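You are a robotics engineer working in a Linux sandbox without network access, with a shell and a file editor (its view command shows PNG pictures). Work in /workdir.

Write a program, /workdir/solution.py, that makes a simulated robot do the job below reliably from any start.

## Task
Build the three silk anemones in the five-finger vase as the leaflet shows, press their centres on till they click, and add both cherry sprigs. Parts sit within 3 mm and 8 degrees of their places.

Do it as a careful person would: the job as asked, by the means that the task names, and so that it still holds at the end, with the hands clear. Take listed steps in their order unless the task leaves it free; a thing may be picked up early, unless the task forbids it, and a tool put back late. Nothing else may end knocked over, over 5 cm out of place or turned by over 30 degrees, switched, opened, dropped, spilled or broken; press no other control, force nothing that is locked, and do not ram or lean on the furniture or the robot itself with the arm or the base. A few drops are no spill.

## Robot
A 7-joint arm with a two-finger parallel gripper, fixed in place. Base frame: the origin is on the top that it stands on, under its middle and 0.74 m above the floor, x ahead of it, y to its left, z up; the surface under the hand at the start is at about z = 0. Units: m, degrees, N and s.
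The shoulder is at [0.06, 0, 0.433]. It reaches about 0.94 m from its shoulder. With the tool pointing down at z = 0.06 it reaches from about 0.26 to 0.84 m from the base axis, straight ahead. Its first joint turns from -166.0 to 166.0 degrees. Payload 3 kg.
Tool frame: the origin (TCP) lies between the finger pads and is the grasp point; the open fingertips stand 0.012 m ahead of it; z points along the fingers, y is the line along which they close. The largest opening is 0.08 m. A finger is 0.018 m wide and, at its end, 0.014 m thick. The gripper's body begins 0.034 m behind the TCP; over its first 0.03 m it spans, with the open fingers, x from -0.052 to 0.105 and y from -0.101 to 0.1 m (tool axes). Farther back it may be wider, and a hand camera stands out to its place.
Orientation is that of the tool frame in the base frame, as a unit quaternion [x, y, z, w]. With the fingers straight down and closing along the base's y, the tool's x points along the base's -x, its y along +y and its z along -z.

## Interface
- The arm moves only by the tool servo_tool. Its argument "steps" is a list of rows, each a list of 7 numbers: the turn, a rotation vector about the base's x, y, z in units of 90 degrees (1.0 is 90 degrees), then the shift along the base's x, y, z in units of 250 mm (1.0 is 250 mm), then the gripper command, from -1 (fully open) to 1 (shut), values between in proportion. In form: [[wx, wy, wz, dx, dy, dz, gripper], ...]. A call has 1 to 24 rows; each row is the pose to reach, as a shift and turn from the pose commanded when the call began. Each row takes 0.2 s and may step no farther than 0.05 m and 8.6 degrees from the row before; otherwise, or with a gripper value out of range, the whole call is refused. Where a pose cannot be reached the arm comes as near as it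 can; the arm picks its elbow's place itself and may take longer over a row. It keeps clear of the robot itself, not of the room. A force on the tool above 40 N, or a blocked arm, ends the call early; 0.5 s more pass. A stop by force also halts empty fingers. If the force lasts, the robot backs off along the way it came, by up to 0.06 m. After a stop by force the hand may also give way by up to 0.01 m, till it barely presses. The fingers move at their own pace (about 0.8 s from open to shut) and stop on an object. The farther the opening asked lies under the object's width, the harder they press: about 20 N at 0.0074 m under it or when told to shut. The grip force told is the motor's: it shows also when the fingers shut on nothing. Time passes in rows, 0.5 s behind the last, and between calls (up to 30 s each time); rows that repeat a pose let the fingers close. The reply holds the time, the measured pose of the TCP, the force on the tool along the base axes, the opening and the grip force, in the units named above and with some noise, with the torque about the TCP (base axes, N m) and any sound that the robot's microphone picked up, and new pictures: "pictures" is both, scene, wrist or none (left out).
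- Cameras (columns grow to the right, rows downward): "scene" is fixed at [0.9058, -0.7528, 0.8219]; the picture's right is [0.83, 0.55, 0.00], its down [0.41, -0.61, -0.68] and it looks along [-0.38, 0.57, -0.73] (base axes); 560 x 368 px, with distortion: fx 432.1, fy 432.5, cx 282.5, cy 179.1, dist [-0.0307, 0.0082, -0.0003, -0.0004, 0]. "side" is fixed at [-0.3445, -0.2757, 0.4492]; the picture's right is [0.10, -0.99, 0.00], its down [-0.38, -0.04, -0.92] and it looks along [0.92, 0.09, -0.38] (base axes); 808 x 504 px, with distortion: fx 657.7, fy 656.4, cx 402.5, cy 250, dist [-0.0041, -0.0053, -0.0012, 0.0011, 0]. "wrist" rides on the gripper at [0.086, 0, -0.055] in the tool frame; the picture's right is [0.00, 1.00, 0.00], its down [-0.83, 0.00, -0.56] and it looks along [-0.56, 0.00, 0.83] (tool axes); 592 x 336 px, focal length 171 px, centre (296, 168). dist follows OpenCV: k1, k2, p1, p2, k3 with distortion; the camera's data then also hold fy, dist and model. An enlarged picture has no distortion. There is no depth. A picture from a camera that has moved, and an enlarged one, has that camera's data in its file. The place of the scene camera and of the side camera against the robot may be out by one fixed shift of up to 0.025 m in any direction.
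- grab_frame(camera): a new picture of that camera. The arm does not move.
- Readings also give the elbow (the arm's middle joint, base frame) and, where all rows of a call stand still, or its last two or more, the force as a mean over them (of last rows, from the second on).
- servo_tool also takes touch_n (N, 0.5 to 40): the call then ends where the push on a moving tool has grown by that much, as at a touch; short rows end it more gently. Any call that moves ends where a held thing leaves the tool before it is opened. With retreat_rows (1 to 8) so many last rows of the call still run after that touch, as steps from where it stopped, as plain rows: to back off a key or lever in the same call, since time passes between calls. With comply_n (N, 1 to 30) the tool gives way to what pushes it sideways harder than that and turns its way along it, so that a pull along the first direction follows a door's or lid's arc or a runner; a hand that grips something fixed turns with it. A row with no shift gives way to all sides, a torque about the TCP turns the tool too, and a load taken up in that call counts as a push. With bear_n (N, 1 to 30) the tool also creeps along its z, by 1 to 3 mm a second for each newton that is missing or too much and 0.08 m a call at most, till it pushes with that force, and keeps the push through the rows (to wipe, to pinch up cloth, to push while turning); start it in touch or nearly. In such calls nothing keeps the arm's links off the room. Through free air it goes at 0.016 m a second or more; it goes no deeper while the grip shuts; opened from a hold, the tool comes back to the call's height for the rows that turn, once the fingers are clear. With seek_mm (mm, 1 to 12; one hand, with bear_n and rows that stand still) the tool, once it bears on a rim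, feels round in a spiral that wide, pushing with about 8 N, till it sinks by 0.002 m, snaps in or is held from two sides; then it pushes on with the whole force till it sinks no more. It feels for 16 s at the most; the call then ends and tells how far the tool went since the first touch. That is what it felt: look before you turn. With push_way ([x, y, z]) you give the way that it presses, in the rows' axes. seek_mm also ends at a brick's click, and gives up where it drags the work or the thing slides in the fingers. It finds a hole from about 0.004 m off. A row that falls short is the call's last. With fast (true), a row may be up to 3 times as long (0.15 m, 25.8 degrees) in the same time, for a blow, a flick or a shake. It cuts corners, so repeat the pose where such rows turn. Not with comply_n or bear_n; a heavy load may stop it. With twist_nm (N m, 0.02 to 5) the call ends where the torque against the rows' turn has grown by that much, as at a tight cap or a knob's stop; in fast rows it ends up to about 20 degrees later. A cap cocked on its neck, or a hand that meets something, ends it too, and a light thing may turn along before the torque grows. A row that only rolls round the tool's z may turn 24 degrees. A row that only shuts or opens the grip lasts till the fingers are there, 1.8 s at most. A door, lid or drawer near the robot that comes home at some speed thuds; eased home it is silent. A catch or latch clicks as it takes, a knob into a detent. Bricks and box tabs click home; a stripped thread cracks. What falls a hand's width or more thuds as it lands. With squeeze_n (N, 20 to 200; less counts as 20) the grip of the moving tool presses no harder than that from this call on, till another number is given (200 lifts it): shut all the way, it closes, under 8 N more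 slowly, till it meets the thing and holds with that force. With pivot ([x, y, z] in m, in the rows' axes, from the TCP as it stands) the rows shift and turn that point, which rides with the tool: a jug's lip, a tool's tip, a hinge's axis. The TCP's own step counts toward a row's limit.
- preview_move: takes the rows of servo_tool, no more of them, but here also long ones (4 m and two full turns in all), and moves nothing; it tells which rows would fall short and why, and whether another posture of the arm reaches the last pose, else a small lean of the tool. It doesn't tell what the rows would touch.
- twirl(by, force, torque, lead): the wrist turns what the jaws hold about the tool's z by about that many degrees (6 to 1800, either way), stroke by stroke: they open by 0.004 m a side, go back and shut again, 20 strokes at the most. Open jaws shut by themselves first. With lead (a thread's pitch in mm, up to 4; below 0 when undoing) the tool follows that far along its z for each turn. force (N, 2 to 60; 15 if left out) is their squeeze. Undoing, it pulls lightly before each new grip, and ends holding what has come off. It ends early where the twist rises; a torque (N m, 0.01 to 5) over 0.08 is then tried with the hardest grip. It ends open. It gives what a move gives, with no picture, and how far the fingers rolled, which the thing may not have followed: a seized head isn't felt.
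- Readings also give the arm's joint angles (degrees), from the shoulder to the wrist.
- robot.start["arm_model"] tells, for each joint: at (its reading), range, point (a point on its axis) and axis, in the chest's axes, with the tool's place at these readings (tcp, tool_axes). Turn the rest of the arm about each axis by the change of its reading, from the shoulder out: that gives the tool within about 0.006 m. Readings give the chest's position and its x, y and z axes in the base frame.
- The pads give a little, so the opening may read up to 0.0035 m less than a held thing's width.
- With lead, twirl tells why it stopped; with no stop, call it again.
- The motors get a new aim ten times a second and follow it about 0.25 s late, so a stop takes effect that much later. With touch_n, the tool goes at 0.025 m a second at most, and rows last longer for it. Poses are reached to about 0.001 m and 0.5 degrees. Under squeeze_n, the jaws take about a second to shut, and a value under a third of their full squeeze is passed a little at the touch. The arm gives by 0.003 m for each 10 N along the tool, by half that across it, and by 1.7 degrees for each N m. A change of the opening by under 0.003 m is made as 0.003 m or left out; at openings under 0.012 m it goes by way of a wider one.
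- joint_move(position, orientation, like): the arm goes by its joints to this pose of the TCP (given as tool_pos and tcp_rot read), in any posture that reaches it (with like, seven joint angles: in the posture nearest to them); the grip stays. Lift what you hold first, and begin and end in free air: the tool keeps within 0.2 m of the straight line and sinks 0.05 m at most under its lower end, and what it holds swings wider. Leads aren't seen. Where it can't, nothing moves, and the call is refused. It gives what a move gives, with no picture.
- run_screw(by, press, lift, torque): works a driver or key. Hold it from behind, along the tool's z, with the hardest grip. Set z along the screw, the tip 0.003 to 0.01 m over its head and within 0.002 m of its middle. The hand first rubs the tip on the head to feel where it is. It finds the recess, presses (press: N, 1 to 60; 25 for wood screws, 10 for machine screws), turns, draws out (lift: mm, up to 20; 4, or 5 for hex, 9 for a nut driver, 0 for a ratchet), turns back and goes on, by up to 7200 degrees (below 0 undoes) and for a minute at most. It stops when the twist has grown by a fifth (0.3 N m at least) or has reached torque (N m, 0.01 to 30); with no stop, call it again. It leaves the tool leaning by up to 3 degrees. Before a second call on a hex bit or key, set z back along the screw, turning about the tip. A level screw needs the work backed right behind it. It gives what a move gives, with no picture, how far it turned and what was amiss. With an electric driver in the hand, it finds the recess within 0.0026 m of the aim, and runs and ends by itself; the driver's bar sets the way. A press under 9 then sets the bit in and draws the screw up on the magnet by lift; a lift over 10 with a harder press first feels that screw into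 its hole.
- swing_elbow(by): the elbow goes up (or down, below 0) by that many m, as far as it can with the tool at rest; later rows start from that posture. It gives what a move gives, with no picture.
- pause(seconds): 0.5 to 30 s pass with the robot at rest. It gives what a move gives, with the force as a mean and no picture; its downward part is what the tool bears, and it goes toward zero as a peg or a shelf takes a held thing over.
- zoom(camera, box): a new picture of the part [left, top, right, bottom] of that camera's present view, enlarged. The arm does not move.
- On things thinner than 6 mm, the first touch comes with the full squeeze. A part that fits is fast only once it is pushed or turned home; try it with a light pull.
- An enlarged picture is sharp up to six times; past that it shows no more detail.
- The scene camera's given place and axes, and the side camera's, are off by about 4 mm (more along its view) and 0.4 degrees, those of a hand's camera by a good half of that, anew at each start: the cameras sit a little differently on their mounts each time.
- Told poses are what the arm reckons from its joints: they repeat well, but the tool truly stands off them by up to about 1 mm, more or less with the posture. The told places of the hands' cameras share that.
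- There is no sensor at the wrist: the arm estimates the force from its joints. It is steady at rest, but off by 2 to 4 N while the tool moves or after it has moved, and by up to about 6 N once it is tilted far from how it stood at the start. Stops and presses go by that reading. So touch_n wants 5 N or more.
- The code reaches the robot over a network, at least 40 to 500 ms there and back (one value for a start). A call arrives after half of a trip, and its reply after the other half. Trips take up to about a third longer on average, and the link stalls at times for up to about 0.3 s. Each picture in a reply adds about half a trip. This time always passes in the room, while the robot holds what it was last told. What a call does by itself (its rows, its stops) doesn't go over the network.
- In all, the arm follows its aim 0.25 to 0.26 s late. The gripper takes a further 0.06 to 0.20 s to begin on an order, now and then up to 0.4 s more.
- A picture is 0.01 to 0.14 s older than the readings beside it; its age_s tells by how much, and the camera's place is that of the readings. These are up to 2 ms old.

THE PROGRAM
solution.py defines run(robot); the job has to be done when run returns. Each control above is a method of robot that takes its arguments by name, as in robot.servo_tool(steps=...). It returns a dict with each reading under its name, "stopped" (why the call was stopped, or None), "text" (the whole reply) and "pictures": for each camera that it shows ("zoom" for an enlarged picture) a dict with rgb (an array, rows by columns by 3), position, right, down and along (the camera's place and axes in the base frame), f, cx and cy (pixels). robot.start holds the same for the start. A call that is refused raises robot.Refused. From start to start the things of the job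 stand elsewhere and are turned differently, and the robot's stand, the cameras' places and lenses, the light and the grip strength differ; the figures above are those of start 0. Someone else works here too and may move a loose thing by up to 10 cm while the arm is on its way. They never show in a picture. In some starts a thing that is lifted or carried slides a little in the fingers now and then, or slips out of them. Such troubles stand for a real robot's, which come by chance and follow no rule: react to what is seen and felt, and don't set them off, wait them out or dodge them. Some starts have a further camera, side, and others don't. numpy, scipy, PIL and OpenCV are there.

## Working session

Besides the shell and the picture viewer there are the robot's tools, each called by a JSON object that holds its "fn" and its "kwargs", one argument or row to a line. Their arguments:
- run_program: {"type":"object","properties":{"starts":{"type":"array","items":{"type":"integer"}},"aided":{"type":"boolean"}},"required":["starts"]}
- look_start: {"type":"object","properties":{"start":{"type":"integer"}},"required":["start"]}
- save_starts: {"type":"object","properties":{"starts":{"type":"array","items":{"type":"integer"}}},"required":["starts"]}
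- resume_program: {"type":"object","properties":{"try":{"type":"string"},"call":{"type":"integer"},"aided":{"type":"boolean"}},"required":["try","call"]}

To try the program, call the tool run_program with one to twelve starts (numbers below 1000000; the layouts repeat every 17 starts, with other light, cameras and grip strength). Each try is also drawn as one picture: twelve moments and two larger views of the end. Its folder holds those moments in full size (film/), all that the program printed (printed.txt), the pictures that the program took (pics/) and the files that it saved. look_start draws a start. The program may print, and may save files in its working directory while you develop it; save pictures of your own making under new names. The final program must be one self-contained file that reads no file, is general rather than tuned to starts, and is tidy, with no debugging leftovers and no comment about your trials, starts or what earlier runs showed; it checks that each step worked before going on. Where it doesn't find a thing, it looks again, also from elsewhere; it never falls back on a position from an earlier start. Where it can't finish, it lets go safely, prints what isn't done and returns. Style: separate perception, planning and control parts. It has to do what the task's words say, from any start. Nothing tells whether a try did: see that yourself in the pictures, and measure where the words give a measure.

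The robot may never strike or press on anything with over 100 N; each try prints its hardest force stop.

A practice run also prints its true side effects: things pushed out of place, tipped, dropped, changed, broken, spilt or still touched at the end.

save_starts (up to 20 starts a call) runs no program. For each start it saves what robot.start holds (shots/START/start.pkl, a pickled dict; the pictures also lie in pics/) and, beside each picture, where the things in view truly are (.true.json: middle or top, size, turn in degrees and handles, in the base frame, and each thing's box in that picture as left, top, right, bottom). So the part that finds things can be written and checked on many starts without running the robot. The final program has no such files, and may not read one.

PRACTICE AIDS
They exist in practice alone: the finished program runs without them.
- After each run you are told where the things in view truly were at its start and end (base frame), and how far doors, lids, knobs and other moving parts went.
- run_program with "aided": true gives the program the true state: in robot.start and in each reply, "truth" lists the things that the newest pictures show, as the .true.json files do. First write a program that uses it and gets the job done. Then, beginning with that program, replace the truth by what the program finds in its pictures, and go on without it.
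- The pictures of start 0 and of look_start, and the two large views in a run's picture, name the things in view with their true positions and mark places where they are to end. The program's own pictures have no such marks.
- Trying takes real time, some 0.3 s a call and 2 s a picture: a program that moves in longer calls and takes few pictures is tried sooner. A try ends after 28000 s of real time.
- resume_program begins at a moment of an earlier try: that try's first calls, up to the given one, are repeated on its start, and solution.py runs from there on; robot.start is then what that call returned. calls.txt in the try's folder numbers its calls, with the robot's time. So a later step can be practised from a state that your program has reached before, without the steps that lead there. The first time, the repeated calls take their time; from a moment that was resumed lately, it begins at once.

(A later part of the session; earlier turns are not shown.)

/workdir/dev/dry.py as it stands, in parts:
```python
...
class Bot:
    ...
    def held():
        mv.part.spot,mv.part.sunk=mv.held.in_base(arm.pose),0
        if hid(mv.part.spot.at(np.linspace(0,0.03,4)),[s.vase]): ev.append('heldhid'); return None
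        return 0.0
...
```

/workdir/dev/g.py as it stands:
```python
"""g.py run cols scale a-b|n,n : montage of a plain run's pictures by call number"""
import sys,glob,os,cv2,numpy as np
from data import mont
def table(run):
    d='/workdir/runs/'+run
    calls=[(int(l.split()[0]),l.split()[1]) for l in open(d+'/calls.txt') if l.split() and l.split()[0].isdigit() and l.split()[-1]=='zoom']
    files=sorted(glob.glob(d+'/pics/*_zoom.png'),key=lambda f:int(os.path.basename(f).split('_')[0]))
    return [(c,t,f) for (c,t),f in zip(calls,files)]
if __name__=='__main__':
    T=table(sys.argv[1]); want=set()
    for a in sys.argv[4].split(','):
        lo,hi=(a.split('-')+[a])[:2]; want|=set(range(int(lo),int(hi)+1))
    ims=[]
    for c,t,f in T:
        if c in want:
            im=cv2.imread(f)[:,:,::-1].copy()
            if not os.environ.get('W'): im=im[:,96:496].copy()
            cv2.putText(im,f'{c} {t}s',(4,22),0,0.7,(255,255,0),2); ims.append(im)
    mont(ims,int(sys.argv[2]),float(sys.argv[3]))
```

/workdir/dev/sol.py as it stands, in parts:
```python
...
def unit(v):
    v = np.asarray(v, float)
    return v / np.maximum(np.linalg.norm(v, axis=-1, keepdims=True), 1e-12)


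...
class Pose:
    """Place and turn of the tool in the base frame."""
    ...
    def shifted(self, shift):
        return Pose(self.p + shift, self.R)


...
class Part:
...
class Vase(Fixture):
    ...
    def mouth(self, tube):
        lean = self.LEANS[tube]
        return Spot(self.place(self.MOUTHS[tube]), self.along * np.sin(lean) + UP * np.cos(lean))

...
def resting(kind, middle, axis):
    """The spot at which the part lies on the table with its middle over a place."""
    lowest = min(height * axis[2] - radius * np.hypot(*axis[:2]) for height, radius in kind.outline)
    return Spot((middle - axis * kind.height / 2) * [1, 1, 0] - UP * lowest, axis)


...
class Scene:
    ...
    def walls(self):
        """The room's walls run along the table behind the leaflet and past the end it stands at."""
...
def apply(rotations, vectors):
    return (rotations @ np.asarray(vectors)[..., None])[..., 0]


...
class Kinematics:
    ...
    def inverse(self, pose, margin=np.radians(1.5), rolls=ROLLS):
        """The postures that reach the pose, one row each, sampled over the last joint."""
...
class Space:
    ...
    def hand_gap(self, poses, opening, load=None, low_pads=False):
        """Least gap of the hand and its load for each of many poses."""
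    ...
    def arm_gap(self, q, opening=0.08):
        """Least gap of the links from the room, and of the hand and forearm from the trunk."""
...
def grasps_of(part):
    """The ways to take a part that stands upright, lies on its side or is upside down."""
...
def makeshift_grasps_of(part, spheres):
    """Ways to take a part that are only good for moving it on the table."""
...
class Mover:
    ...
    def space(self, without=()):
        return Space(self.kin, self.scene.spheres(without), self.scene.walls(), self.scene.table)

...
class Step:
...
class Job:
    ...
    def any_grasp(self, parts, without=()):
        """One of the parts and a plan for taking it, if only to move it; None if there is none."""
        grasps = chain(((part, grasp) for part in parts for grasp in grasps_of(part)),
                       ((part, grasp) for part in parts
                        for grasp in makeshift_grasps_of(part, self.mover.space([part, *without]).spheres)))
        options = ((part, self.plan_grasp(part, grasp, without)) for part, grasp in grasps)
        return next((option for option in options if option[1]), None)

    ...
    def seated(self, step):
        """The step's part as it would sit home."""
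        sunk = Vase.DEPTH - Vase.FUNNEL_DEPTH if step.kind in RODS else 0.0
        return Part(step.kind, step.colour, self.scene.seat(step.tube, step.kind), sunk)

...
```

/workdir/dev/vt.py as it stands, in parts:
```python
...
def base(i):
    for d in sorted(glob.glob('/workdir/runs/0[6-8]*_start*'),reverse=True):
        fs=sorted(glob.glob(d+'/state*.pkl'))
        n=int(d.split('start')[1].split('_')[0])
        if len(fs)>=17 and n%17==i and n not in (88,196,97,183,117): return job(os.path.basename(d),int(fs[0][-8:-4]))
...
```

View /workdir/runs/103_start1042/film.png

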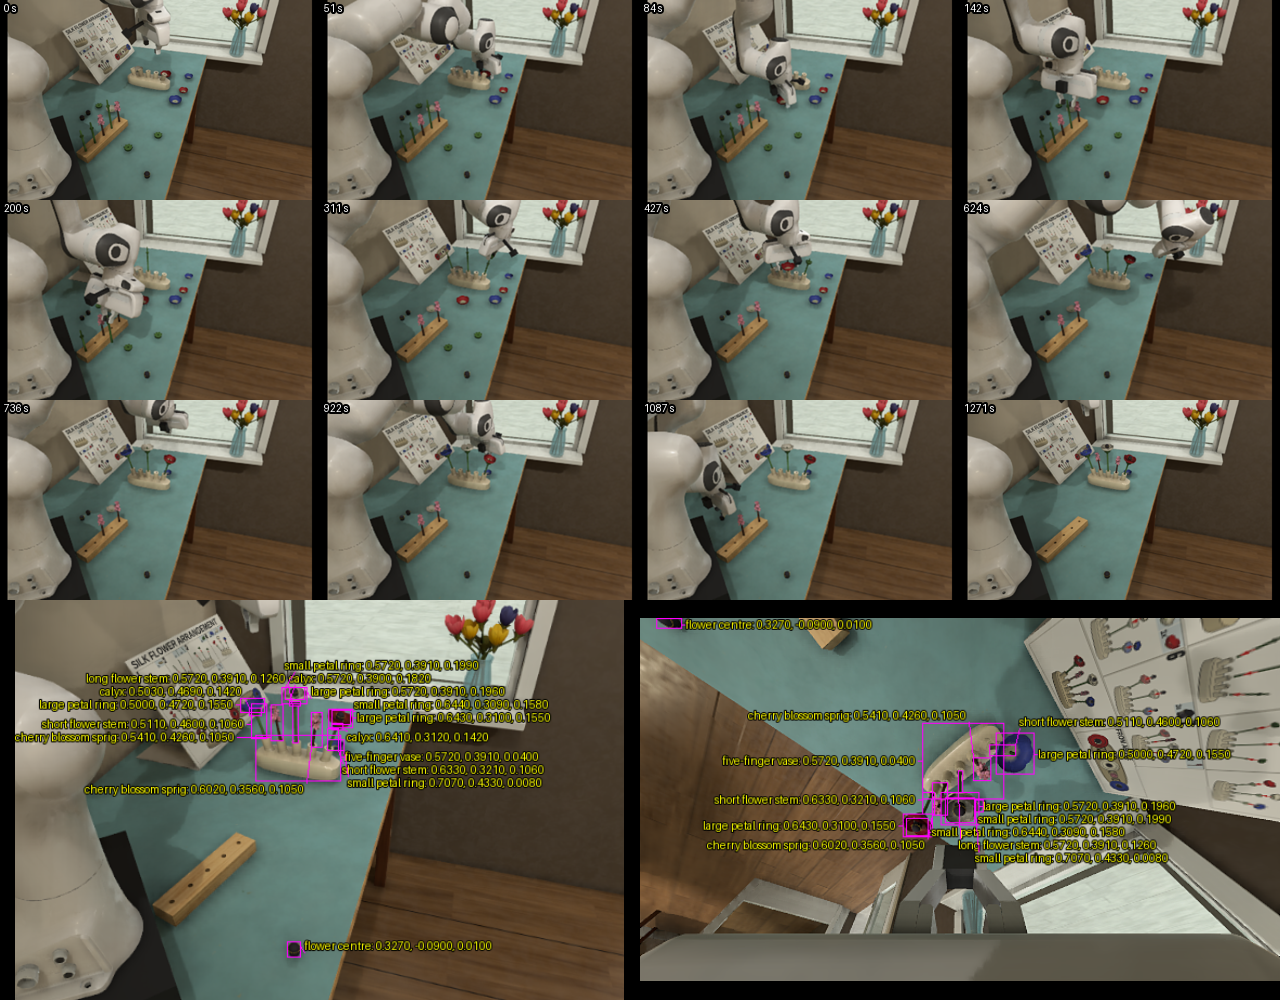

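```bash
cd /workdir/dev; python3 g.py 103_start1042 3 0.7 462-495 ; cat > r1.py <<'E'
from vt import *
def scene(xy=(0.707,0.433),axis=S.UP):
    j=base(5); s=j.scene; s.loose=[p for p in s.loose if p.kind in (S.CENTRE,S.SPRIG)]
    red=int(np.argmax([s.vase.mouth(t).foot[0] for t in range(5)]))
    for t,k0,col in ((red,S.SHORT_STEM,'red'),(2,S.LONG_STEM,'white'),(4-red,S.SHORT_STEM,'blue')):
        for k,c in ((k0,'green'),(S.CALYX,'green'),(S.LARGE_RING,col)): s.stacks[t].append(j.seated(S.Step(t,k,c)))
    part=S.Part(S.SMALL_RING,'blue',S.resting(S.SMALL_RING,np.array([*xy,0.008]),axis)); s.loose.append(part); return j,part
if __name__=='__main__':
  for axis in (S.UP,-S.UP):
    j,part=scene(axis=axis); sp=j.mover.space([part]); print(j.scene.walls(), j.scene.vase, part.spot)
    o=j.any_grasp([part]); print('any',o and o[1].cost)
    for g in S.grasps_of(part)+S.makeshift_grasps_of(part,sp.spheres)[:16]:
        R=g.turns; work=S.Pose(part.spot.foot-S.apply(R,g.held.foot),R); back=S.unit(S.UP-R[:,:,2])
        gaps=np.min([sp.hand_gap(work.shifted(back*S.HOVER*sh),0.061,low_pads=True) for sh in (0,.5,1)],0)
        out=[]
        for i in np.flatnonzero(gaps>0.003):
            q=j.mover.kin.inverse(S.Pose(work.p[i],R[i]))
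            if len(q): out.append((i*10,round(gaps[i]*1e3),round(sp.arm_gap(q,0.061).max()*1e3)))
        print(round(np.degrees(np.arccos(-R[0][2,2]))),(gaps>0.003).sum(),[tuple(map(int,o)) for o in out])
E
python3 r1.py
```

```text
[(array([0.12670676, 0.59132236, 0.        ]), array([ 0.70156775, -0.71260276, -0.        ])), (array([0.84969933, 0.81196178, 0.        ]), array([-0.71260276, -0.70156775, -0.        ]))] Vase(middle=array([0.57053414, 0.39128962, 0.        ]), yaw=np.float64(2.287698117150774)) Spot(foot=array([0.707, 0.433, 0.   ]), axis=array([0., 0., 1.]))
any None
0 31 []
10 28 [(160, 4, -58), (190, 12, -58), (200, 27, -58), (210, 26, -57), (220, 27, -57), (230, 26, -58), (240, 27, -59), (250, 19, -55), (260, 12, -46), (270, 8, -40), (280, 3, -34)]
10 20 [(70, 7, -51), (80, 11, -46), (90, 7, -40), (310, 3, -44)]
20 23 [(200, 7, -44), (210, 4, -47), (230, 7, -49), (240, 10, -47), (250, 8, -57), (260, 4, -50)]
20 17 [(80, 4, -50)]
30 16 []
40 16 []
44 16 []
48 16 []
0 33 []
10 31 [(130, 5, -40), (160, 4, -55), (190, 13, -55), (200, 30, -56), (210, 27, -55), (220, 28, -55), (230, 26, -55), (240, 31, -55), (250, 17, -52), (260, 9, -43), (270, 11, -38), (280, 6, -31), (290, 4, -26), (300, 4, -25)]
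10 22 [(70, 5, -48), (80, 8, -43), (90, 9, -38), (100, 5, -31), (310, 6, -41), (320, 4, -47)]
20 25 [(160, 4, -61), (200, 8, -44), (210, 5, -43), (230, 8, -46), (240, 10, -49), (250, 6, -54), (260, 4, -48), (270, 3, -37)]
20 18 [(80, 4, -48), (90, 3, -37)]
30 17 []
40 16 []
44 16 []
48 16 []
0 29 [(0, 7, -38), (30, 5, -38), (40, 4, -38), (50, 6, -37), (60, 4, -37), (70, 4, -37), (80, 10, -38), (90, 9, -36), (100, 4, -36), (320, 3, -40), (350, 4, -38)]
0 32 [(160, 4, -37), (180, 12, -37), (190, 29, -38), (200, 29, -38), (210, 29, -38), (220, 29, -38), (230, 29, -40), (240, 29, -43), (250, 27, -47), (270, 10, -36), (280, 6, -36), (290, 3, -38)]
20 25 [(160, 4, -62), (200, 11, -44), (210, 8, -46), (230, 9, -48), (240, 14, -50), (250, 10, -58), (260, 8, -51), (270, 5, -40)]
20 17 []
20 16 []
20 18 [(80, 8, -51), (90, 4, -40)]
35 16 []
[(array([0.12670676, 0.59132236, 0.        ]), array([ 0.70156775, -0.71260276, -0.        ])), (array([0.84969933, 0.81196178, 0.        ]), array([-0.71260276, -0.70156775, -0.        ]))] Vase(middle=array([0.57053414, 0.39128962, 0.        ]), yaw=np.float64(2.287698117150774)) Spot(foot=array([0.707, 0.433, 0.016]), axis=array([-0., -0., -1.]))
any None
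45 16 []
35 16 []
0 22 []
0 23 [(0, 7, -42), (30, 3, -42), (40, 3, -44), (50, 3, -42), (60, 5, -43), (70, 9, -44), (80, 12, -45), (90, 4, -45), (350, 4, -43)]
0 24 [(160, 4, -46), (180, 12, -42), (190, 22, -44), (200, 22, -43), (210, 22, -42), (220, 22, -44), (230, 22, -45), (240, 22, -48)]
20 22 [(200, 8, -49), (210, 5, -48), (230, 7, -53), (240, 14, -53), (250, 11, -56), (260, 7, -55)]
20 21 [(200, 5, -48), (230, 6, -54), (240, 11, -50), (250, 8, -53), (260, 4, -56)]
20 16 [(80, 4, -55)]
20 16 [(80, 7, -55)]
35 16 []
35 16 []
48 16 []
48 16 []
54 0 []
54 0 []
27 16 []
27 16 []
0 18 [(0, 7, -46), (70, 6, -45), (80, 9, -42)]
0 23 [(180, 8, -46), (190, 22, -47), (200, 22, -46), (210, 22, -46), (220, 22, -46), (230, 22, -48), (240, 22, -50), (250, 20, -54)]
```

View /workdir/dev/m.png

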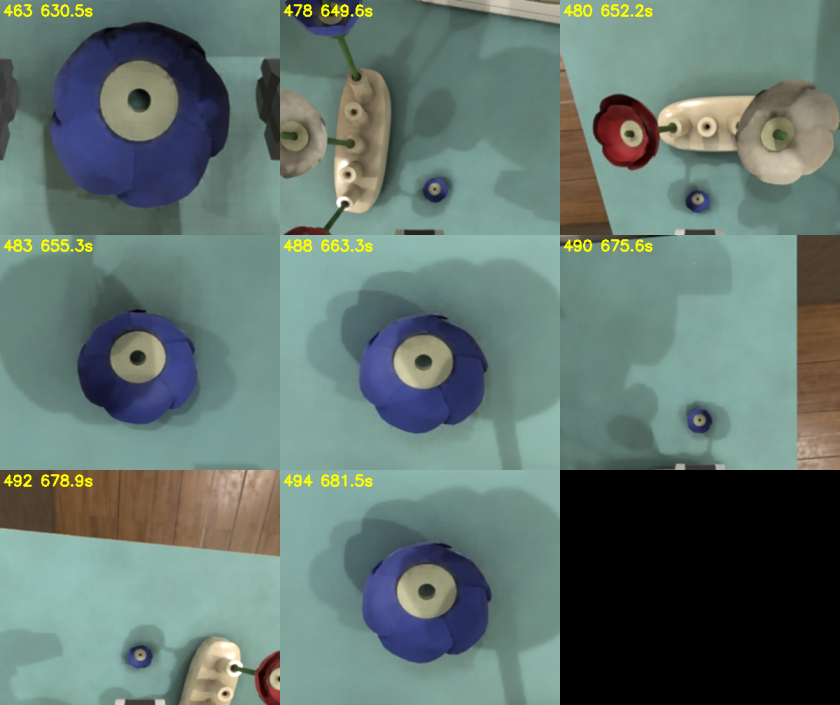

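```bash
cd /workdir; cmp solution.py dev/final_d.py && echo same; ls | tail -20; ls dev | head -100
```

```text
same
dev
pics
runs
shots
solution.py
start0
a.py
a.txt
b.txt
ba1.pkl
ba1.py
bad1.pkl
bad2.pkl
base.py
build.sh
carry.py
cen.py
cling.py
data.py
dbg.py
drw.py
dry.py
e.py
e1.py
e2.py
e3.py
e4.py
ed.py
ends.py
err2.npy
exp.py
exp_drop.py
exp_lay.py
exp_w.py
f.py
fa.txt
fake.py
fal.py
fb.txt
final_a.py
final_b.py
final_c.py
final_d.py
fol.py
g.py
geo.py
held.py
hold95.py
hr.py
hr2.py
hrs.py
hrt.py
hrv.py
hz.py
inj.py
inj2.py
jlog.py
kin.py
lay.py
lay2.py
lays.pkl
leaf.py
leaf2.py
leaf3.py
lint.py
lysp.py
m.png
m1.png
m2.png
m78.png
m79.png
m80.png
mc.py
mc1.txt
mc2.txt
mc3.py
mc4.py
meas.py
mkres.py
mont.py
new0.pkl
new1.pkl
nw20.pkl
nw21.pkl
o0.txt
o1.txt
old0.pkl
old1.pkl
old_task.py.txt
ortho.py
pa.pkl
pb.pkl
perch.py
perch2.py
perch3.py
perch4.py
pin.py
plain.py
probe.py
r1.py
rep.py
res.py
rods.py
scenes_a.png
scenes_b.png
sh.py
```

View /workdir/dev/m2.png

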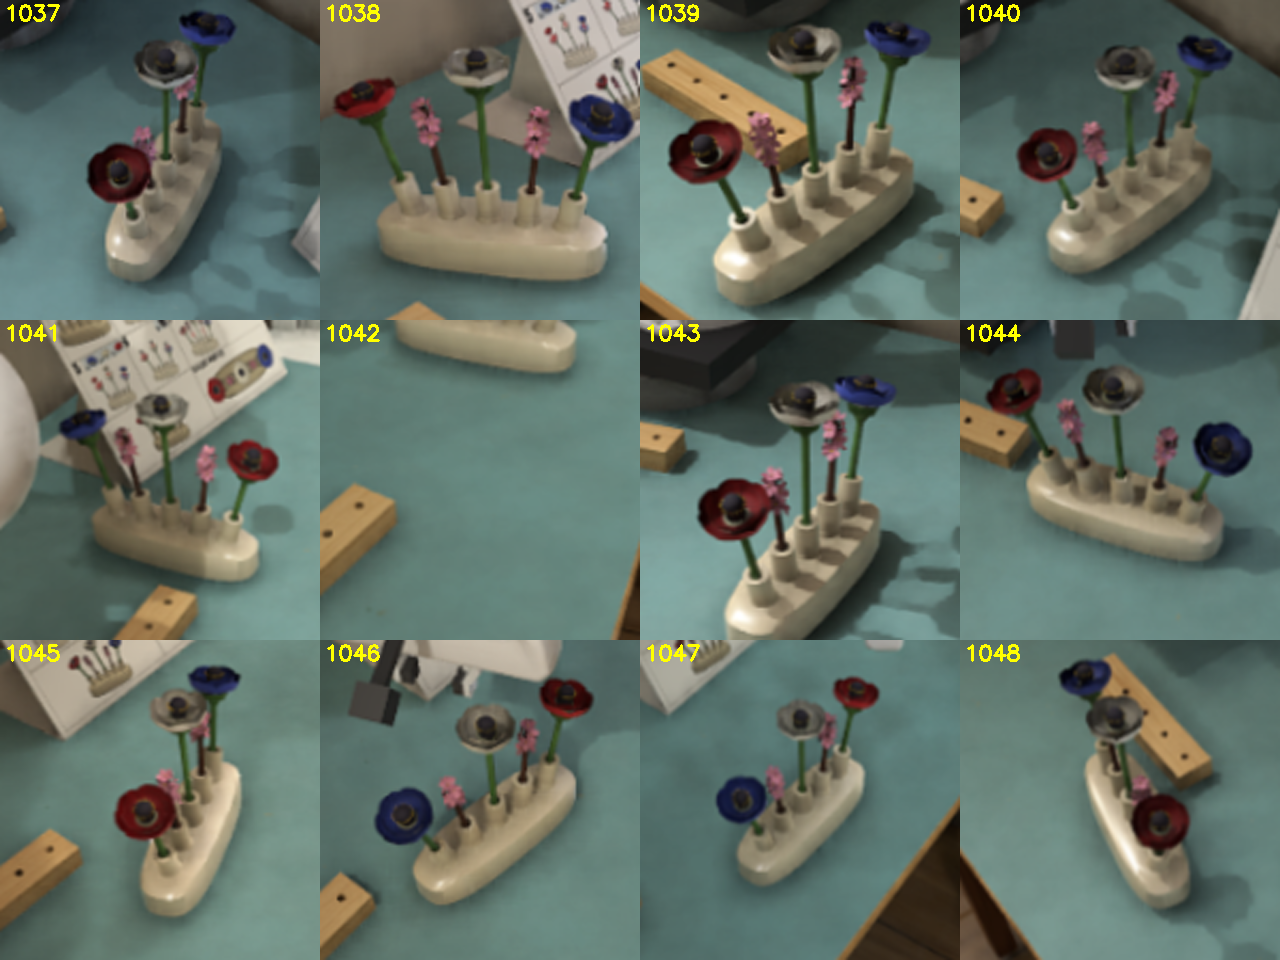

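```bash
cd /workdir; ls runs | tail -14; ls runs/103_start1040; cat runs/103_start1040/printed.txt | tail -30; ls runs/103_start1040/pics | head -5; wc -l runs/103_start1040/calls.txt
```

```text
101_start260
102_start260
103_start1037
103_start1038
103_start1039
103_start1040
103_start1041
103_start1042
103_start1043
103_start1044
103_start1045
103_start1046
103_start1047
103_start1048
calls.txt
film
film.png
pics
printed.txt
solution.py
Done: three anemones and two sprigs stand in the vase.
000_scene.json
000_scene.png
000_side.json
000_side.png
000_wrist.json
657 runs/103_start1040/calls.txt
```

```bash
cd /workdir; cat dev/src/50_task.py
```

```text
# ======================================================================================
# The job
# ======================================================================================

@dataclass(frozen=True)
class Step:
    tube: int
    kind: Kind
    colour: str

    def __str__(self):
        return f"{Part(self.kind, self.colour, None)} for tube {self.tube + 1}"


FLOWERS = {0: "red", 4: "blue", 2: "white"}    # tube and colour; the tall middle one is dressed last
STEPS = ([Step(2, LONG_STEM, "green"), Step(0, SHORT_STEM, "green"), Step(4, SHORT_STEM, "green")]
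         + [Step(tube, kind, colour or petals)
            for kind, colour in ((CALYX, "green"), (LARGE_RING, None), (SMALL_RING, None), (CENTRE, "dark"))
            for tube, petals in FLOWERS.items()]
         + [Step(1, SPRIG, "pink"), Step(3, SPRIG, "pink")])


class Job:
    ATTEMPTS = 12

    def __init__(self, robot):
        self.first_pictures = [Picture(data) for data in robot.start["pictures"].values()]
        self.scene = Scene()
        self.mover = Mover(robot, self.scene)
        self.arm, self.planner, self.lookout = self.mover.arm, self.mover.planner, Lookout(self.mover)
        self.todo = list(STEPS)
        self.judged_vase = None      # where the vase stood when the parts round it were last judged
        self.failed_grasps, self.failed_placings = [], []    # the tool's rotations that didn't work in this step

    # ---- picking up ----

    def restock(self, kind, colour, near=None):
        """Find the parts of this sort that are still needed but not known."""
        needed = sum(step.kind is kind and step.colour == colour and not self.placed(step) for step in self.todo)
        for _ in range(needed):
            if len(self.scene.stock(kind, colour)) >= needed or not self.lookout.find(kind, colour, near):
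                break

    def plan_grasp(self, part, grasp, without=()):
        return self.planner.grasp(self.mover.space([part, *without]), part, grasp, self.arm.q, self.failed_grasps)

    def any_grasp(self, parts, without=()):
        """One of the parts and a plan for taking it, if only to move it; None if there is none."""
        grasps = chain(((part, grasp) for part in parts for grasp in grasps_of(part)),
                       ((part, grasp) for part in parts
                        for grasp in makeshift_grasps_of(part, self.mover.space([part, *without]).spheres)))
        options = ((part, self.plan_grasp(part, grasp, without)) for part, grasp in grasps)
        return next((option for option in options if option[1]), None)

    def in_the_way(self, part):
        """The loose parts round this one that keep the hand from it."""
        others = sorted(self.scene.loose, key=lambda other: np.linalg.norm((other.middle - part.middle)[:2]))[1:5]
        if not self.any_grasp([part], others):
            return []
        for other in others[::-1]:
            rest = [kept for kept in others if kept is not other]
            if rest and self.any_grasp([part], rest):
                others = rest
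        return others

    def choose(self, step, parts):
        """The part and the plan for taking it that serve best for both taking and placing."""
        best, placings = (np.inf, None, None), {}
        for part, grasp in sorted(((part, grasp) for part in parts for grasp in grasps_of(part)),
                                  key=lambda option: abs(pitch_of(option[1].held))):
            pitch = round(pitch_of(grasp.held))
            cost = abs(pitch) * 0.05
            if cost >= best[0] or not step.kind.pitches[0] <= pitch <= step.kind.pitches[1]:
                continue
            if pitch not in placings:
                placings[pitch] = self.plan_placing(step.tube, step.kind, grasp.held)
            cost += placings[pitch].cost if placings[pitch] else np.inf
            plan = cost < best[0] and self.plan_grasp(part, grasp)
            if plan and cost + plan.cost < best[0]:
                best = (cost + plan.cost, part, plan)
        return best[1:]

    def pick(self, part, plan):
        arm, mover, kind, held = self.arm, self.mover, part.kind, part.spot.in_tool(plan.work)
        self.failed_grasps.append(plan.work.R)
        arm.grip(plan.opening)
        mover.travel(plan)
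        in_sight = self.lookout.measure(part, 0.012)
        if not in_sight:
            self.lookout.confirm(part)
            mover.travel(plan)
        back = plan.ready.p - plan.work.p
        grasp = pose_holding(held, part.spot, plan.work.R)
        try:
            if not (arm.line(grasp.shifted(back * 0.6), rest=0, touch_n=8) and arm.line(grasp, touch_n=8)):
                arm.bumped |= arm.touched
                raise Missing(part, part.middle) if arm.touched else Trouble(f"the arm doesn't reach the {part}")
            if not self.lookout.measure(part, 0.004) and in_sight:
                raise Missing(part, part.middle)
            arm.settle(pose_holding(held, part.spot, plan.work.R))
            arm.grip(0.0)
            if not kind.widths[0] < arm.opening < kind.widths[1]:
                arm.grip(plan.opening)
                raise Missing(part, part.middle)
            mover.part, mover.held = part, once_gripped(kind, part.spot.in_tool(arm.pose))
            self.scene.loose.remove(part)
            self.failed_grasps.pop()
        finally:
            arm.line(arm.aim.shifted(back), step=0.01)
        mover.check_hold()

    def set_down(self):
        """Leave the held part on a free place of the table; returns that place."""
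        arm, mover, part, held = self.arm, self.mover, self.mover.part, self.mover.held
        plan = self.planner.setting_down(mover.space(), self.scene.table, part.kind, held, arm.q)
        mover.travel(plan)
        self.failed_grasps.append(plan.work.R)
        for _ in range(5):
            arm.line(plan.work, touch_n=6)
            place = held.in_base(arm.pose).at(part.kind.height / 2)
            mover.let_go()
            if part.kind in RINGS:    # the table pushes off a rim that clings to a pad
                arm.line(plan.work.shifted(UP * (lowest_height(UP @ plan.work.R) - plan.work.p[2])), step=0.003)
                arm.grip(Arm.FULL_OPENING)
            arm.line(plan.ready)
            if not mover.catches(part, held):
                return place
        raise Trouble(f"the {part} doesn't leave the fingers")

    def shift(self, parts):
        """Move one of the parts to where, or turn it so that, it can be taken better; else one that is in the way."""
        option = self.any_grasp(parts) or self.any_grasp(self.in_the_way(parts[0]))
        if option is None:
            raise Missing(parts[0], parts[0].middle, "is out of the hand's reach")
        self.pick(*option)
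        self.restock(option[0].kind, option[0].colour, self.set_down())

    def shut_in(self, part):
        """Whether the growing flowers would keep the hand from this part."""
        later = replace(self.scene, loose=[], stacks=[[] for _ in self.scene.stacks])
        for step in STEPS[:max(i for i, step in enumerate(STEPS) if step.kind is part.kind)]:
            later.stacks[step.tube].append(Part(step.kind, step.colour, later.seat(step.tube, step.kind)))
        space = Space(self.mover.kin, later.spheres(), later.walls())
        return not any(self.planner.grasp(space, part, grasp, self.arm.q) for grasp in grasps_of(part))

    def clear_tight_places(self):
        """Move away the parts that would get shut in; one that turns up elsewhere is judged anew."""
        judged = set()
        for _ in range(4):
            for part in [part for part in self.scene.loose if not part.sunk and part not in judged]:
                judged.add(part)
                try:
                    if part in self.scene.loose and self.shut_in(part):
                        self.shift([part])
                except Trouble as trouble:
                    self.mend(trouble)

    def take_stock(self):
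        """See that the parts which are still needed are known, and lie where they can be taken in their turn."""
        self.judged_vase = self.scene.vase
        for step in self.todo:
            self.restock(step.kind, step.colour)
        self.clear_tight_places()
        self.failed_grasps = []

    def take(self, step):
        """Get a part into the hand so that it can be put in place, or at least nearer to that."""
        if self.scene.vase is not self.judged_vase:
            self.take_stock()
        if not self.scene.stock(step.kind, step.colour):
            self.restock(step.kind, step.colour)
        parts = self.scene.stock(step.kind, step.colour)
        if not parts:
            raise Lost("it isn't to be seen")
        part, plan = self.choose(step, parts)
        if plan:
            self.pick(part, plan)
        else:
            self.shift(parts)

    # ---- putting in place ----

    def placed(self, step):
        return any(part.kind is step.kind for part in self.scene.stacks[step.tube])

    def plan_placing(self, tube, kind, held, squeeze=0.0):
        scene, entry = self.scene, self.scene.entry(tube)
        home = (entry.foot - scene.seat(tube, kind).foot) @ entry.axis
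        return self.planner.placing(self.mover.space(scene.stacks[tube][:1]), kind, held, entry,
                                    (least_depth(kind), home), self.arm.q, self.failed_placings, squeeze)

    def bring(self, tube):
        """Carry the held part over its place; the depth that it may go to, None if it can't be made out."""
        mover = self.mover
        for _ in range(4):
            if self.arm.opening < mover.part.kind.widths[0]:
                raise Trouble(f"the {mover.part} hangs askew in the fingers")
            plan, entry = self.plan_placing(tube, mover.part.kind, mover.held, 0.002), self.scene.entry(tube)
            if plan is None:
                raise Trouble(f"no way to put the {mover.part} in place")
            depth = (entry.foot - plan.work.to_base(mover.held.foot)) @ entry.axis
            mover.travel(plan)
            moved = self.lookout.measure_held()
            if moved is None or moved < 0.004:
                return None if moved is None else depth
        return None

    def insert(self, tube, entry, depth, wary):
        """Lower the held part into the tube or onto the pin; whether it went far enough.

        When wary, the hand looks at the part on the way and backs out if it has moved in the fingers.
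        """
        arm, mover, kind = self.arm, self.mover, self.mover.part.kind
        least = least_depth(kind)
        enough = max(least, depth - 0.009) if kind in RODS else least    # a rod that jams isn't in line with its tube

        def reached():
            mover.check_hold()
            return (entry.foot - arm.pose.to_base(mover.held.foot)) @ entry.axis

        def sound():
            return not wary or self.lookout.still_holds(tube, reached())
        level = pose_holding(mover.held, entry, arm.pose.R)
        above = level.shifted(entry.axis * ((arm.pose.p - level.p) @ entry.axis))
        near = level.shifted(entry.axis * 0.003)
        arm.line(above, rest=0)
        if not arm.line(near, step=0.005, touch_n=8):
            if reached() < -0.004 and arm.touched:
                mover.held = Spot(mover.held.at(reached()), mover.held.axis)
        elif arm.settle(near) and sound():
            bottom = arm.aim.shifted(-entry.axis * (0.003 + depth))
            for _ in range(2):
                arm.line(bottom, step=0.004, touch_n=8)
                if not least < reached() < depth - 0.003:
                    break
            if reached() > enough - 0.0005 and sound():
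                return True
        arm.line(above)
        mover.check_hold()
        return False

    def seated(self, step):
        """The step's part as it would sit home."""
        sunk = Vase.DEPTH - Vase.FUNNEL_DEPTH if step.kind in RODS else 0.0
        return Part(step.kind, step.colour, self.scene.seat(step.tube, step.kind), sunk)

    def release(self, step):
        """Let the part drop home and draw back; False if it has stayed in the fingers."""
        arm, mover, part, held = self.arm, self.mover, self.seated(step), self.mover.held
        mover.let_go()
        arm.line(arm.aim.shifted(part.spot.axis * HOVER), step=0.015)
        if self.lookout.sees_home(step.tube, part):
            self.scene.stacks[step.tube].append(part)
            return True
        if not mover.catches(part, held):
            raise Missing(part, part.spot.foot)
        return False

    def place(self, step):
        doubts = 0
        for attempt in range(6):
            depth = self.bring(step.tube)
            entry = None if depth is None else self.lookout.measure_entry(step.tube)
            if entry and self.insert(step.tube, entry, depth, attempt < 4):
                if self.release(step):
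                    return
                if step.kind in RINGS:
                    break
            self.failed_placings.append(self.arm.pose.R)
            doubts += depth is not None and (entry is None or step.kind in RODS)
            if doubts == 2:
                raise VaseMoved("the vase isn't where it was")
        raise Trouble(f"the {self.mover.part} doesn't go on")

    def press(self, tube):
        """Press the centre on till it clicks."""
        arm, stack = self.arm, self.scene.stacks[tube]
        centre, axis = stack[-1], stack[-1].spot.axis
        arm.grip(0.0)
        plan = self.planner.pressing(self.mover.space([stack[0], centre]),
                                     Spot(centre.spot.at(CENTRE.height), axis), arm.q)
        self.mover.travel(plan)
        arm.line(plan.work.shifted(axis * 0.008))
        for force in (12, 16, 20, 25):
            arm.line(plan.work.shifted(-axis * 0.012), step=0.003, touch_n=force)
            if arm.clicked:
                break
        arm.line(plan.ready)
        if not arm.clicked:
            raise Missing(stack.pop(), centre.spot.foot)

    # ---- the order of the work ----

    def mend(self, trouble, step=None):
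        """Bring the scene and the hand into a state from which the work can go on."""
        scene, part = self.scene, self.mover.part
        if self.arm.bumped or isinstance(trouble, VaseMoved):
            self.arm.bumped, self.judged_vase = False, None
            self.lookout.look_again(doubt_vase=True)
        if part is not None and not isinstance(trouble, VaseMoved):
            self.restock(part.kind, part.colour, self.set_down())
        elif isinstance(trouble, Missing):
            if trouble.part in scene.loose:
                scene.loose.remove(trouble.part)
            elif step and np.linalg.norm((trouble.near - scene.entry(step.tube).foot)[:2]) < 0.06:
                self.lookout.look_in_vase(step.tube, self.seated(step))
            self.restock(trouble.part.kind, trouble.part.colour, trouble.near)

    def do_step(self, step):
        """Returns None when the step is done, else what kept it from being done."""
        trouble, self.failed_grasps, self.failed_placings, self.arm.clicked = None, [], [], False
        for _ in range(self.ATTEMPTS):
            try:
                if trouble or self.arm.bumped:
                    self.mend(trouble, step)
                    trouble = None
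                if not self.placed(step) and self.mover.part is None:
                    self.take(step)
                if self.mover.part is not None:
                    self.place(step)
                if self.placed(step):
                    if step.kind is CENTRE and not self.arm.clicked:
                        self.press(step.tube)
                    return None
            except Lost as lost:
                return lost
            except Trouble as new:
                trouble = new
        return trouble or Trouble("it can't be taken so that it would go on")

    def empty_hand(self):
        """Put down whatever the hand still holds: on a free place, else gently on what lies under it."""
        arm, mover = self.arm, self.mover
        with suppress(Trouble):
            if mover.part is not None:
                self.set_down()
        with suppress(Trouble):
            if mover.part is not None:
                start = arm.aim
                arm.line(start.shifted(UP * (0.02 - start.p[2])), touch_n=6)
                mover.let_go()
                arm.line(start)

    def run(self):
        try:
            self.lookout.survey(self.first_pictures)
        except Trouble as trouble:
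            return print(f"Nothing is done: {trouble}.")
        spoilt = set()
        for step in STEPS:
            trouble = "the part under it is lacking" if step.tube in spoilt else self.do_step(step)
            self.todo.remove(step)
            if trouble:
                spoilt.add(step.tube)
                self.empty_hand()
                print(f"Not done: the {step}: {trouble}.")
        with suppress(Trouble):
            self.mover.withdraw()
        if not spoilt:
            print("Done: three anemones and two sprigs stand in the vase.")


def run(robot):
    Job(robot).run()
```

```bash
cd /workdir; ls runs/103_start1040/film; ls runs/103_start1040/pics | grep -c true; head -70 runs/103_start1040/calls.txt | cut -c1-220; cat dev/src/15_things.py
```

```text
00_0s.png
01_38s.png
02_73s.png
03_100s.png
04_140s.png
05_197s.png
06_271s.png
07_378s.png
08_523s.png
09_612s.png
10_716s.png
11_837s.png
0
1 1.8 s servo_tool
2 4.2 s joint_move
3 4.2 s zoom
4 5.7 s joint_move
5 5.8 s zoom
6 7.4 s joint_move
7 7.5 s zoom
8 9.5 s joint_move
9 9.6 s zoom
10 11.5 s joint_move
11 11.6 s zoom
12 14.0 s joint_move
13 14.0 s zoom
14 18.0 s joint_move
15 18.1 s zoom
16 21.1 s joint_move
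17 21.2 s zoom
18 24.2 s joint_move
19 24.2 s zoom
20 26.6 s joint_move
21 26.6 s zoom
22 30.0 s joint_move
23 30.1 s zoom
24 37.7 s servo_tool
25 39.0 s joint_move
26 39.1 s zoom
27 40.5 s servo_tool
28 42.4 s servo_tool
29 42.5 s zoom
30 43.6 s servo_tool
31 44.6 s servo_tool
32 45.6 s servo_tool
33 46.5 s servo_tool
34 48.1 s servo_tool
35 49.9 s servo_tool
36 52.0 s joint_move
37 53.0 s joint_move
38 54.0 s joint_move
39 54.9 s joint_move
40 55.7 s joint_move
41 56.7 s joint_move
42 57.6 s joint_move
43 58.5 s joint_move
44 59.5 s joint_move
45 60.4 s joint_move
46 61.3 s joint_move
47 61.3 s zoom
48 62.1 s zoom
49 63.0 s servo_tool
50 64.6 s servo_tool
51 65.6 s servo_tool
52 66.6 s servo_tool
53 67.6 s servo_tool
54 68.5 s servo_tool
55 68.6 s zoom
56 71.1 s servo_tool
57 71.1 s zoom
58 73.0 s servo_tool
59 74.3 s servo_tool
60 74.4 s zoom
61 82.6 s servo_tool
62 83.9 s joint_move
63 85.5 s joint_move
64 85.6 s zoom
65 87.0 s servo_tool
66 88.9 s servo_tool
67 89.0 s zoom
68 90.1 s servo_tool
69 91.1 s servo_tool
70 92.0 s servo_tool

# ======================================================================================
# The things of the job: their shapes, and what is known of where they are
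# ======================================================================================

def balls(points, radius):
    points = np.reshape(points, (-1, 3))
    return np.column_stack([points, np.broadcast_to(radius, len(points))])


@dataclass(frozen=True, eq=False)
class Kind:
    """A round part; its outline is a list of (height, radius) from the foot up."""
    name: str
    outline: tuple
    hold: float              # the height on it to which the fingertips reach when it stands
    waist: float             # the height at which it is taken when it has fallen over
    widths: tuple            # the least and the most that the grip reads on it
    pitches: tuple           # the tool's pitches against its axis at which it can be seen and placed
    rise: float = 0.0        # the height of its hub, on which the next part rests
    play: float = 0.0        # how far it sits above the hub under it

    @property
    def height(self):
        return self.outline[-1][0]

    @property
    def radius(self):
        return max(radius for _, radius in self.outline)

    def radius_at(self, height):
        return np.interp(height, *np.transpose(self.outline))

    @cached_property
    def spheres(self):
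        """Spheres that cover the part as it stands at the origin."""
        found = []
        for height in np.linspace(0.001, self.height - 0.001, int(self.height / 0.004) + 2):
            radius = self.radius_at(height)
            if radius < 0.005:
                found.append(balls(UP * height, radius))
            else:
                found.append(balls(circle(UP * height, UP, radius - 0.001, int(radius / 0.0008)), 0.0015))
                found.append(balls(UP * height, min(radius, 0.008, self.height - height)))
        return np.vstack(found)


PIN_LENGTH, PIN_RADIUS, COLLAR_RADIUS, SHAFT_RADIUS = 0.0263, 0.0028, 0.0068, 0.0035


def stem_kind(name, length):
    seat = length - PIN_LENGTH
    outline = ((0, SHAFT_RADIUS), (seat - 0.0084, SHAFT_RADIUS), (seat - 0.0024, COLLAR_RADIUS), (seat, COLLAR_RADIUS),
               (seat + 1e-5, PIN_RADIUS), (length - 0.003, PIN_RADIUS), (length, 0.00135))
    return Kind(name, outline, hold=seat + 0.002, waist=length - 0.05, widths=(0.001, 0.012), pitches=(-95, 95))


LONG_STEM, SHORT_STEM = stem_kind("long stem", 0.154), stem_kind("short stem", 0.118)
SPRIG = Kind("sprig", ((0, SHAFT_RADIUS), (0.066, SHAFT_RADIUS), (0.07, 0.0095), (0.114, 0.0095)),
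             hold=0.099, waist=0.112, widths=(0.004, 0.023), pitches=(-30, 95))
CALYX = Kind("calyx", ((0, 0.009), (0.0025, 0.013), (0.01, 0.0137)),
             hold=0.002, waist=0.008, widths=(0.018, 0.031), pitches=(-60, 25), rise=0.01)
LARGE_RING = Kind("large ring", ((0, 0.013), (0.006, 0.022), (0.013, 0.028), (0.018, 0.03)),
                  hold=0.005, waist=0.015, widths=(0.045, 0.064), pitches=(-60, 14), rise=0.0036, play=0.0004)
SMALL_RING = Kind("small ring", ((0, 0.012), (0.006, 0.018), (0.012, 0.0215), (0.016, 0.0225)),
                  hold=0.007, waist=0.013, widths=(0.033, 0.049), pitches=(-60, 12), rise=0.0036, play=0.0003)
CENTRE = Kind("centre", ((0, 0.0084), (0.0135, 0.0085), (0.0165, 0.0074), (0.018, 0.0062), (0.019, 0.0046),
                         (0.0203, 0.0024)),
              hold=0.0094, waist=0.01, widths=(0.011, 0.021), pitches=(-60, 30), rise=0.02, play=0.001)
HUB_RADIUS, HOLE_RADIUS, COUNTERSINK = 0.0105, 0.0032, 0.0014
BEADS_HEIGHT, BEADS_RADIUS = 0.0125, 0.00975
STEMS, RINGS = (LONG_STEM, SHORT_STEM), (LARGE_RING, SMALL_RING)
RODS = STEMS + (SPRIG,)


@dataclass(eq=False)
class Part:
    kind: Kind
    colour: str
    spot: Spot
    sunk: float = 0.0        # how much of its foot is hidden in the rack or the vase

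    def __str__(self):
        return f"{self.colour} {self.kind.name}" if self.kind in RINGS else self.kind.name

    @property
    def middle(self):
        return self.spot.at(self.kind.height / 2)

    def spheres(self):
        local = self.kind.spheres
        return balls(self.spot.foot + local[:, :3] @ frame_about(self.spot.axis).T, local[:, 3])


@dataclass
class Fixture:
    """Something that stands on the table: its middle there and the heading of its long side."""
    middle: np.ndarray
    yaw: float

    @property
    def along(self):
        return heading(self.yaw)

    @property
    def across(self):
        return heading(self.yaw + np.pi / 2)

    def place(self, local):
        return self.middle + np.asarray(local) @ np.stack([self.along, self.across, UP])

    def local(self, points):
        return (points - self.middle) @ np.stack([self.along, self.across, UP], 1)

    def apart(self, other):
        """How far the ends of the two lie apart, either way round."""
        ends = np.array([(-0.1, 0, 0), (0.1, 0, 0)])
        return min(np.linalg.norm(self.place(ends) - other.place(way), axis=1).max() for way in (ends, -ends))

    def spheres(self):
        local = self.shape()
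        return balls(self.place(local[:, :3]), local[:, 3])


class Table(Fixture):
    HALF = np.array([0.6, 0.35])

    def room(self, points):
        """Distance from the nearest edge, below 0 off the table."""
        return (self.HALF - np.abs(self.local(points)[..., :2])).min(-1)

    def share(self, along, across):
        """The place at these shares of the way from the middle to the edges."""
        return self.place([*(self.HALF * [along, across]), 0.0])

    def grid(self, cell):
        corners = np.array([self.share(along, across)[:2] for along in (1, -1) for across in (1, -1)])
        return Grid(corners.min(0), corners.max(0), cell)


class Vase(Fixture):
    SIZE = (0.22, 0.076)
    MOUTHS = np.array([(-0.0839, 0, 0.07605), (-0.0418, 0, 0.0769), (0, 0, 0.0772),
                       (0.0418, 0, 0.0769), (0.0839, 0, 0.07605)])
    LEANS = np.radians([-15.2, -7.5, 0.0, 7.5, 15.2])
    RIM_RADIUS, FUNNEL_RADIUS, BORE_RADIUS, FUNNEL_DEPTH = 0.0115, 0.0066, 0.00407, 0.0026
    DEPTH = 0.0283

    def mouth(self, tube):
        lean = self.LEANS[tube]
        return Spot(self.place(self.MOUTHS[tube]), self.along * np.sin(lean) + UP * np.cos(lean))

    @classmethod
    def shape(cls):
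        found = [balls(segment([-0.06, 0, 0.02], [0.06, 0, 0.02], 0.012), 0.039),
                 balls([(-0.082, 0, 0.024), (0.082, 0, 0.024)], 0.031)]
        for tube in range(5):
            mouth = cls(np.zeros(3), 0.0).mouth(tube)
            found += [balls(mouth.at(np.array([-0.012, -0.02, -0.028])), 0.0125),
                      balls(circle(mouth.at(-0.002), mouth.axis, 0.01, 12), 0.0025)]
        return np.vstack(found)


class Rack(Fixture):
    SIZE, HEIGHT, DEPTH, BORE_RADIUS = (0.222, 0.044), 0.024, 0.018, 0.0042
    LEAN = 4.8      # degrees; as far as a rod can tip in its hole
    HOLES = np.arange(-2, 3) * 0.044

    def hole(self, index):
        return Spot(self.place([self.HOLES[index], 0, self.HEIGHT - self.DEPTH]), UP)

    @classmethod
    def shape(cls):
        length, width = np.subtract(cls.SIZE, 0.008)
        top = sheet(np.array([-length / 2, -width / 2, cls.HEIGHT - 0.004]), [length, 0, 0], [0, width, 0], 0.009)
        return np.vstack([balls(top, 0.006), balls(segment([-0.09, 0, 0.003], [0.09, 0, 0.003], 0.012), 0.023)])


class Leaflet(Fixture):
    """Its middle is that of the front edge; it leans back towards across."""
    WIDTH, DEPTH, TOP = 0.422, 0.19, np.array([0.0, 0.151, 0.265])

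    @classmethod
    def shape(cls):
        left, width = np.array([0.008 - cls.WIDTH / 2, 0.01, -0.005]), [cls.WIDTH - 0.016, 0, 0]
        back = left + [0, cls.DEPTH - 0.02, 0]
        return np.vstack([balls(sheet(left, width, cls.TOP, 0.02), 0.016),
                          balls(sheet(back, width, left + cls.TOP - back, 0.03), 0.02),
                          balls(sheet(left, width, back - left, 0.025), 0.016)])
```

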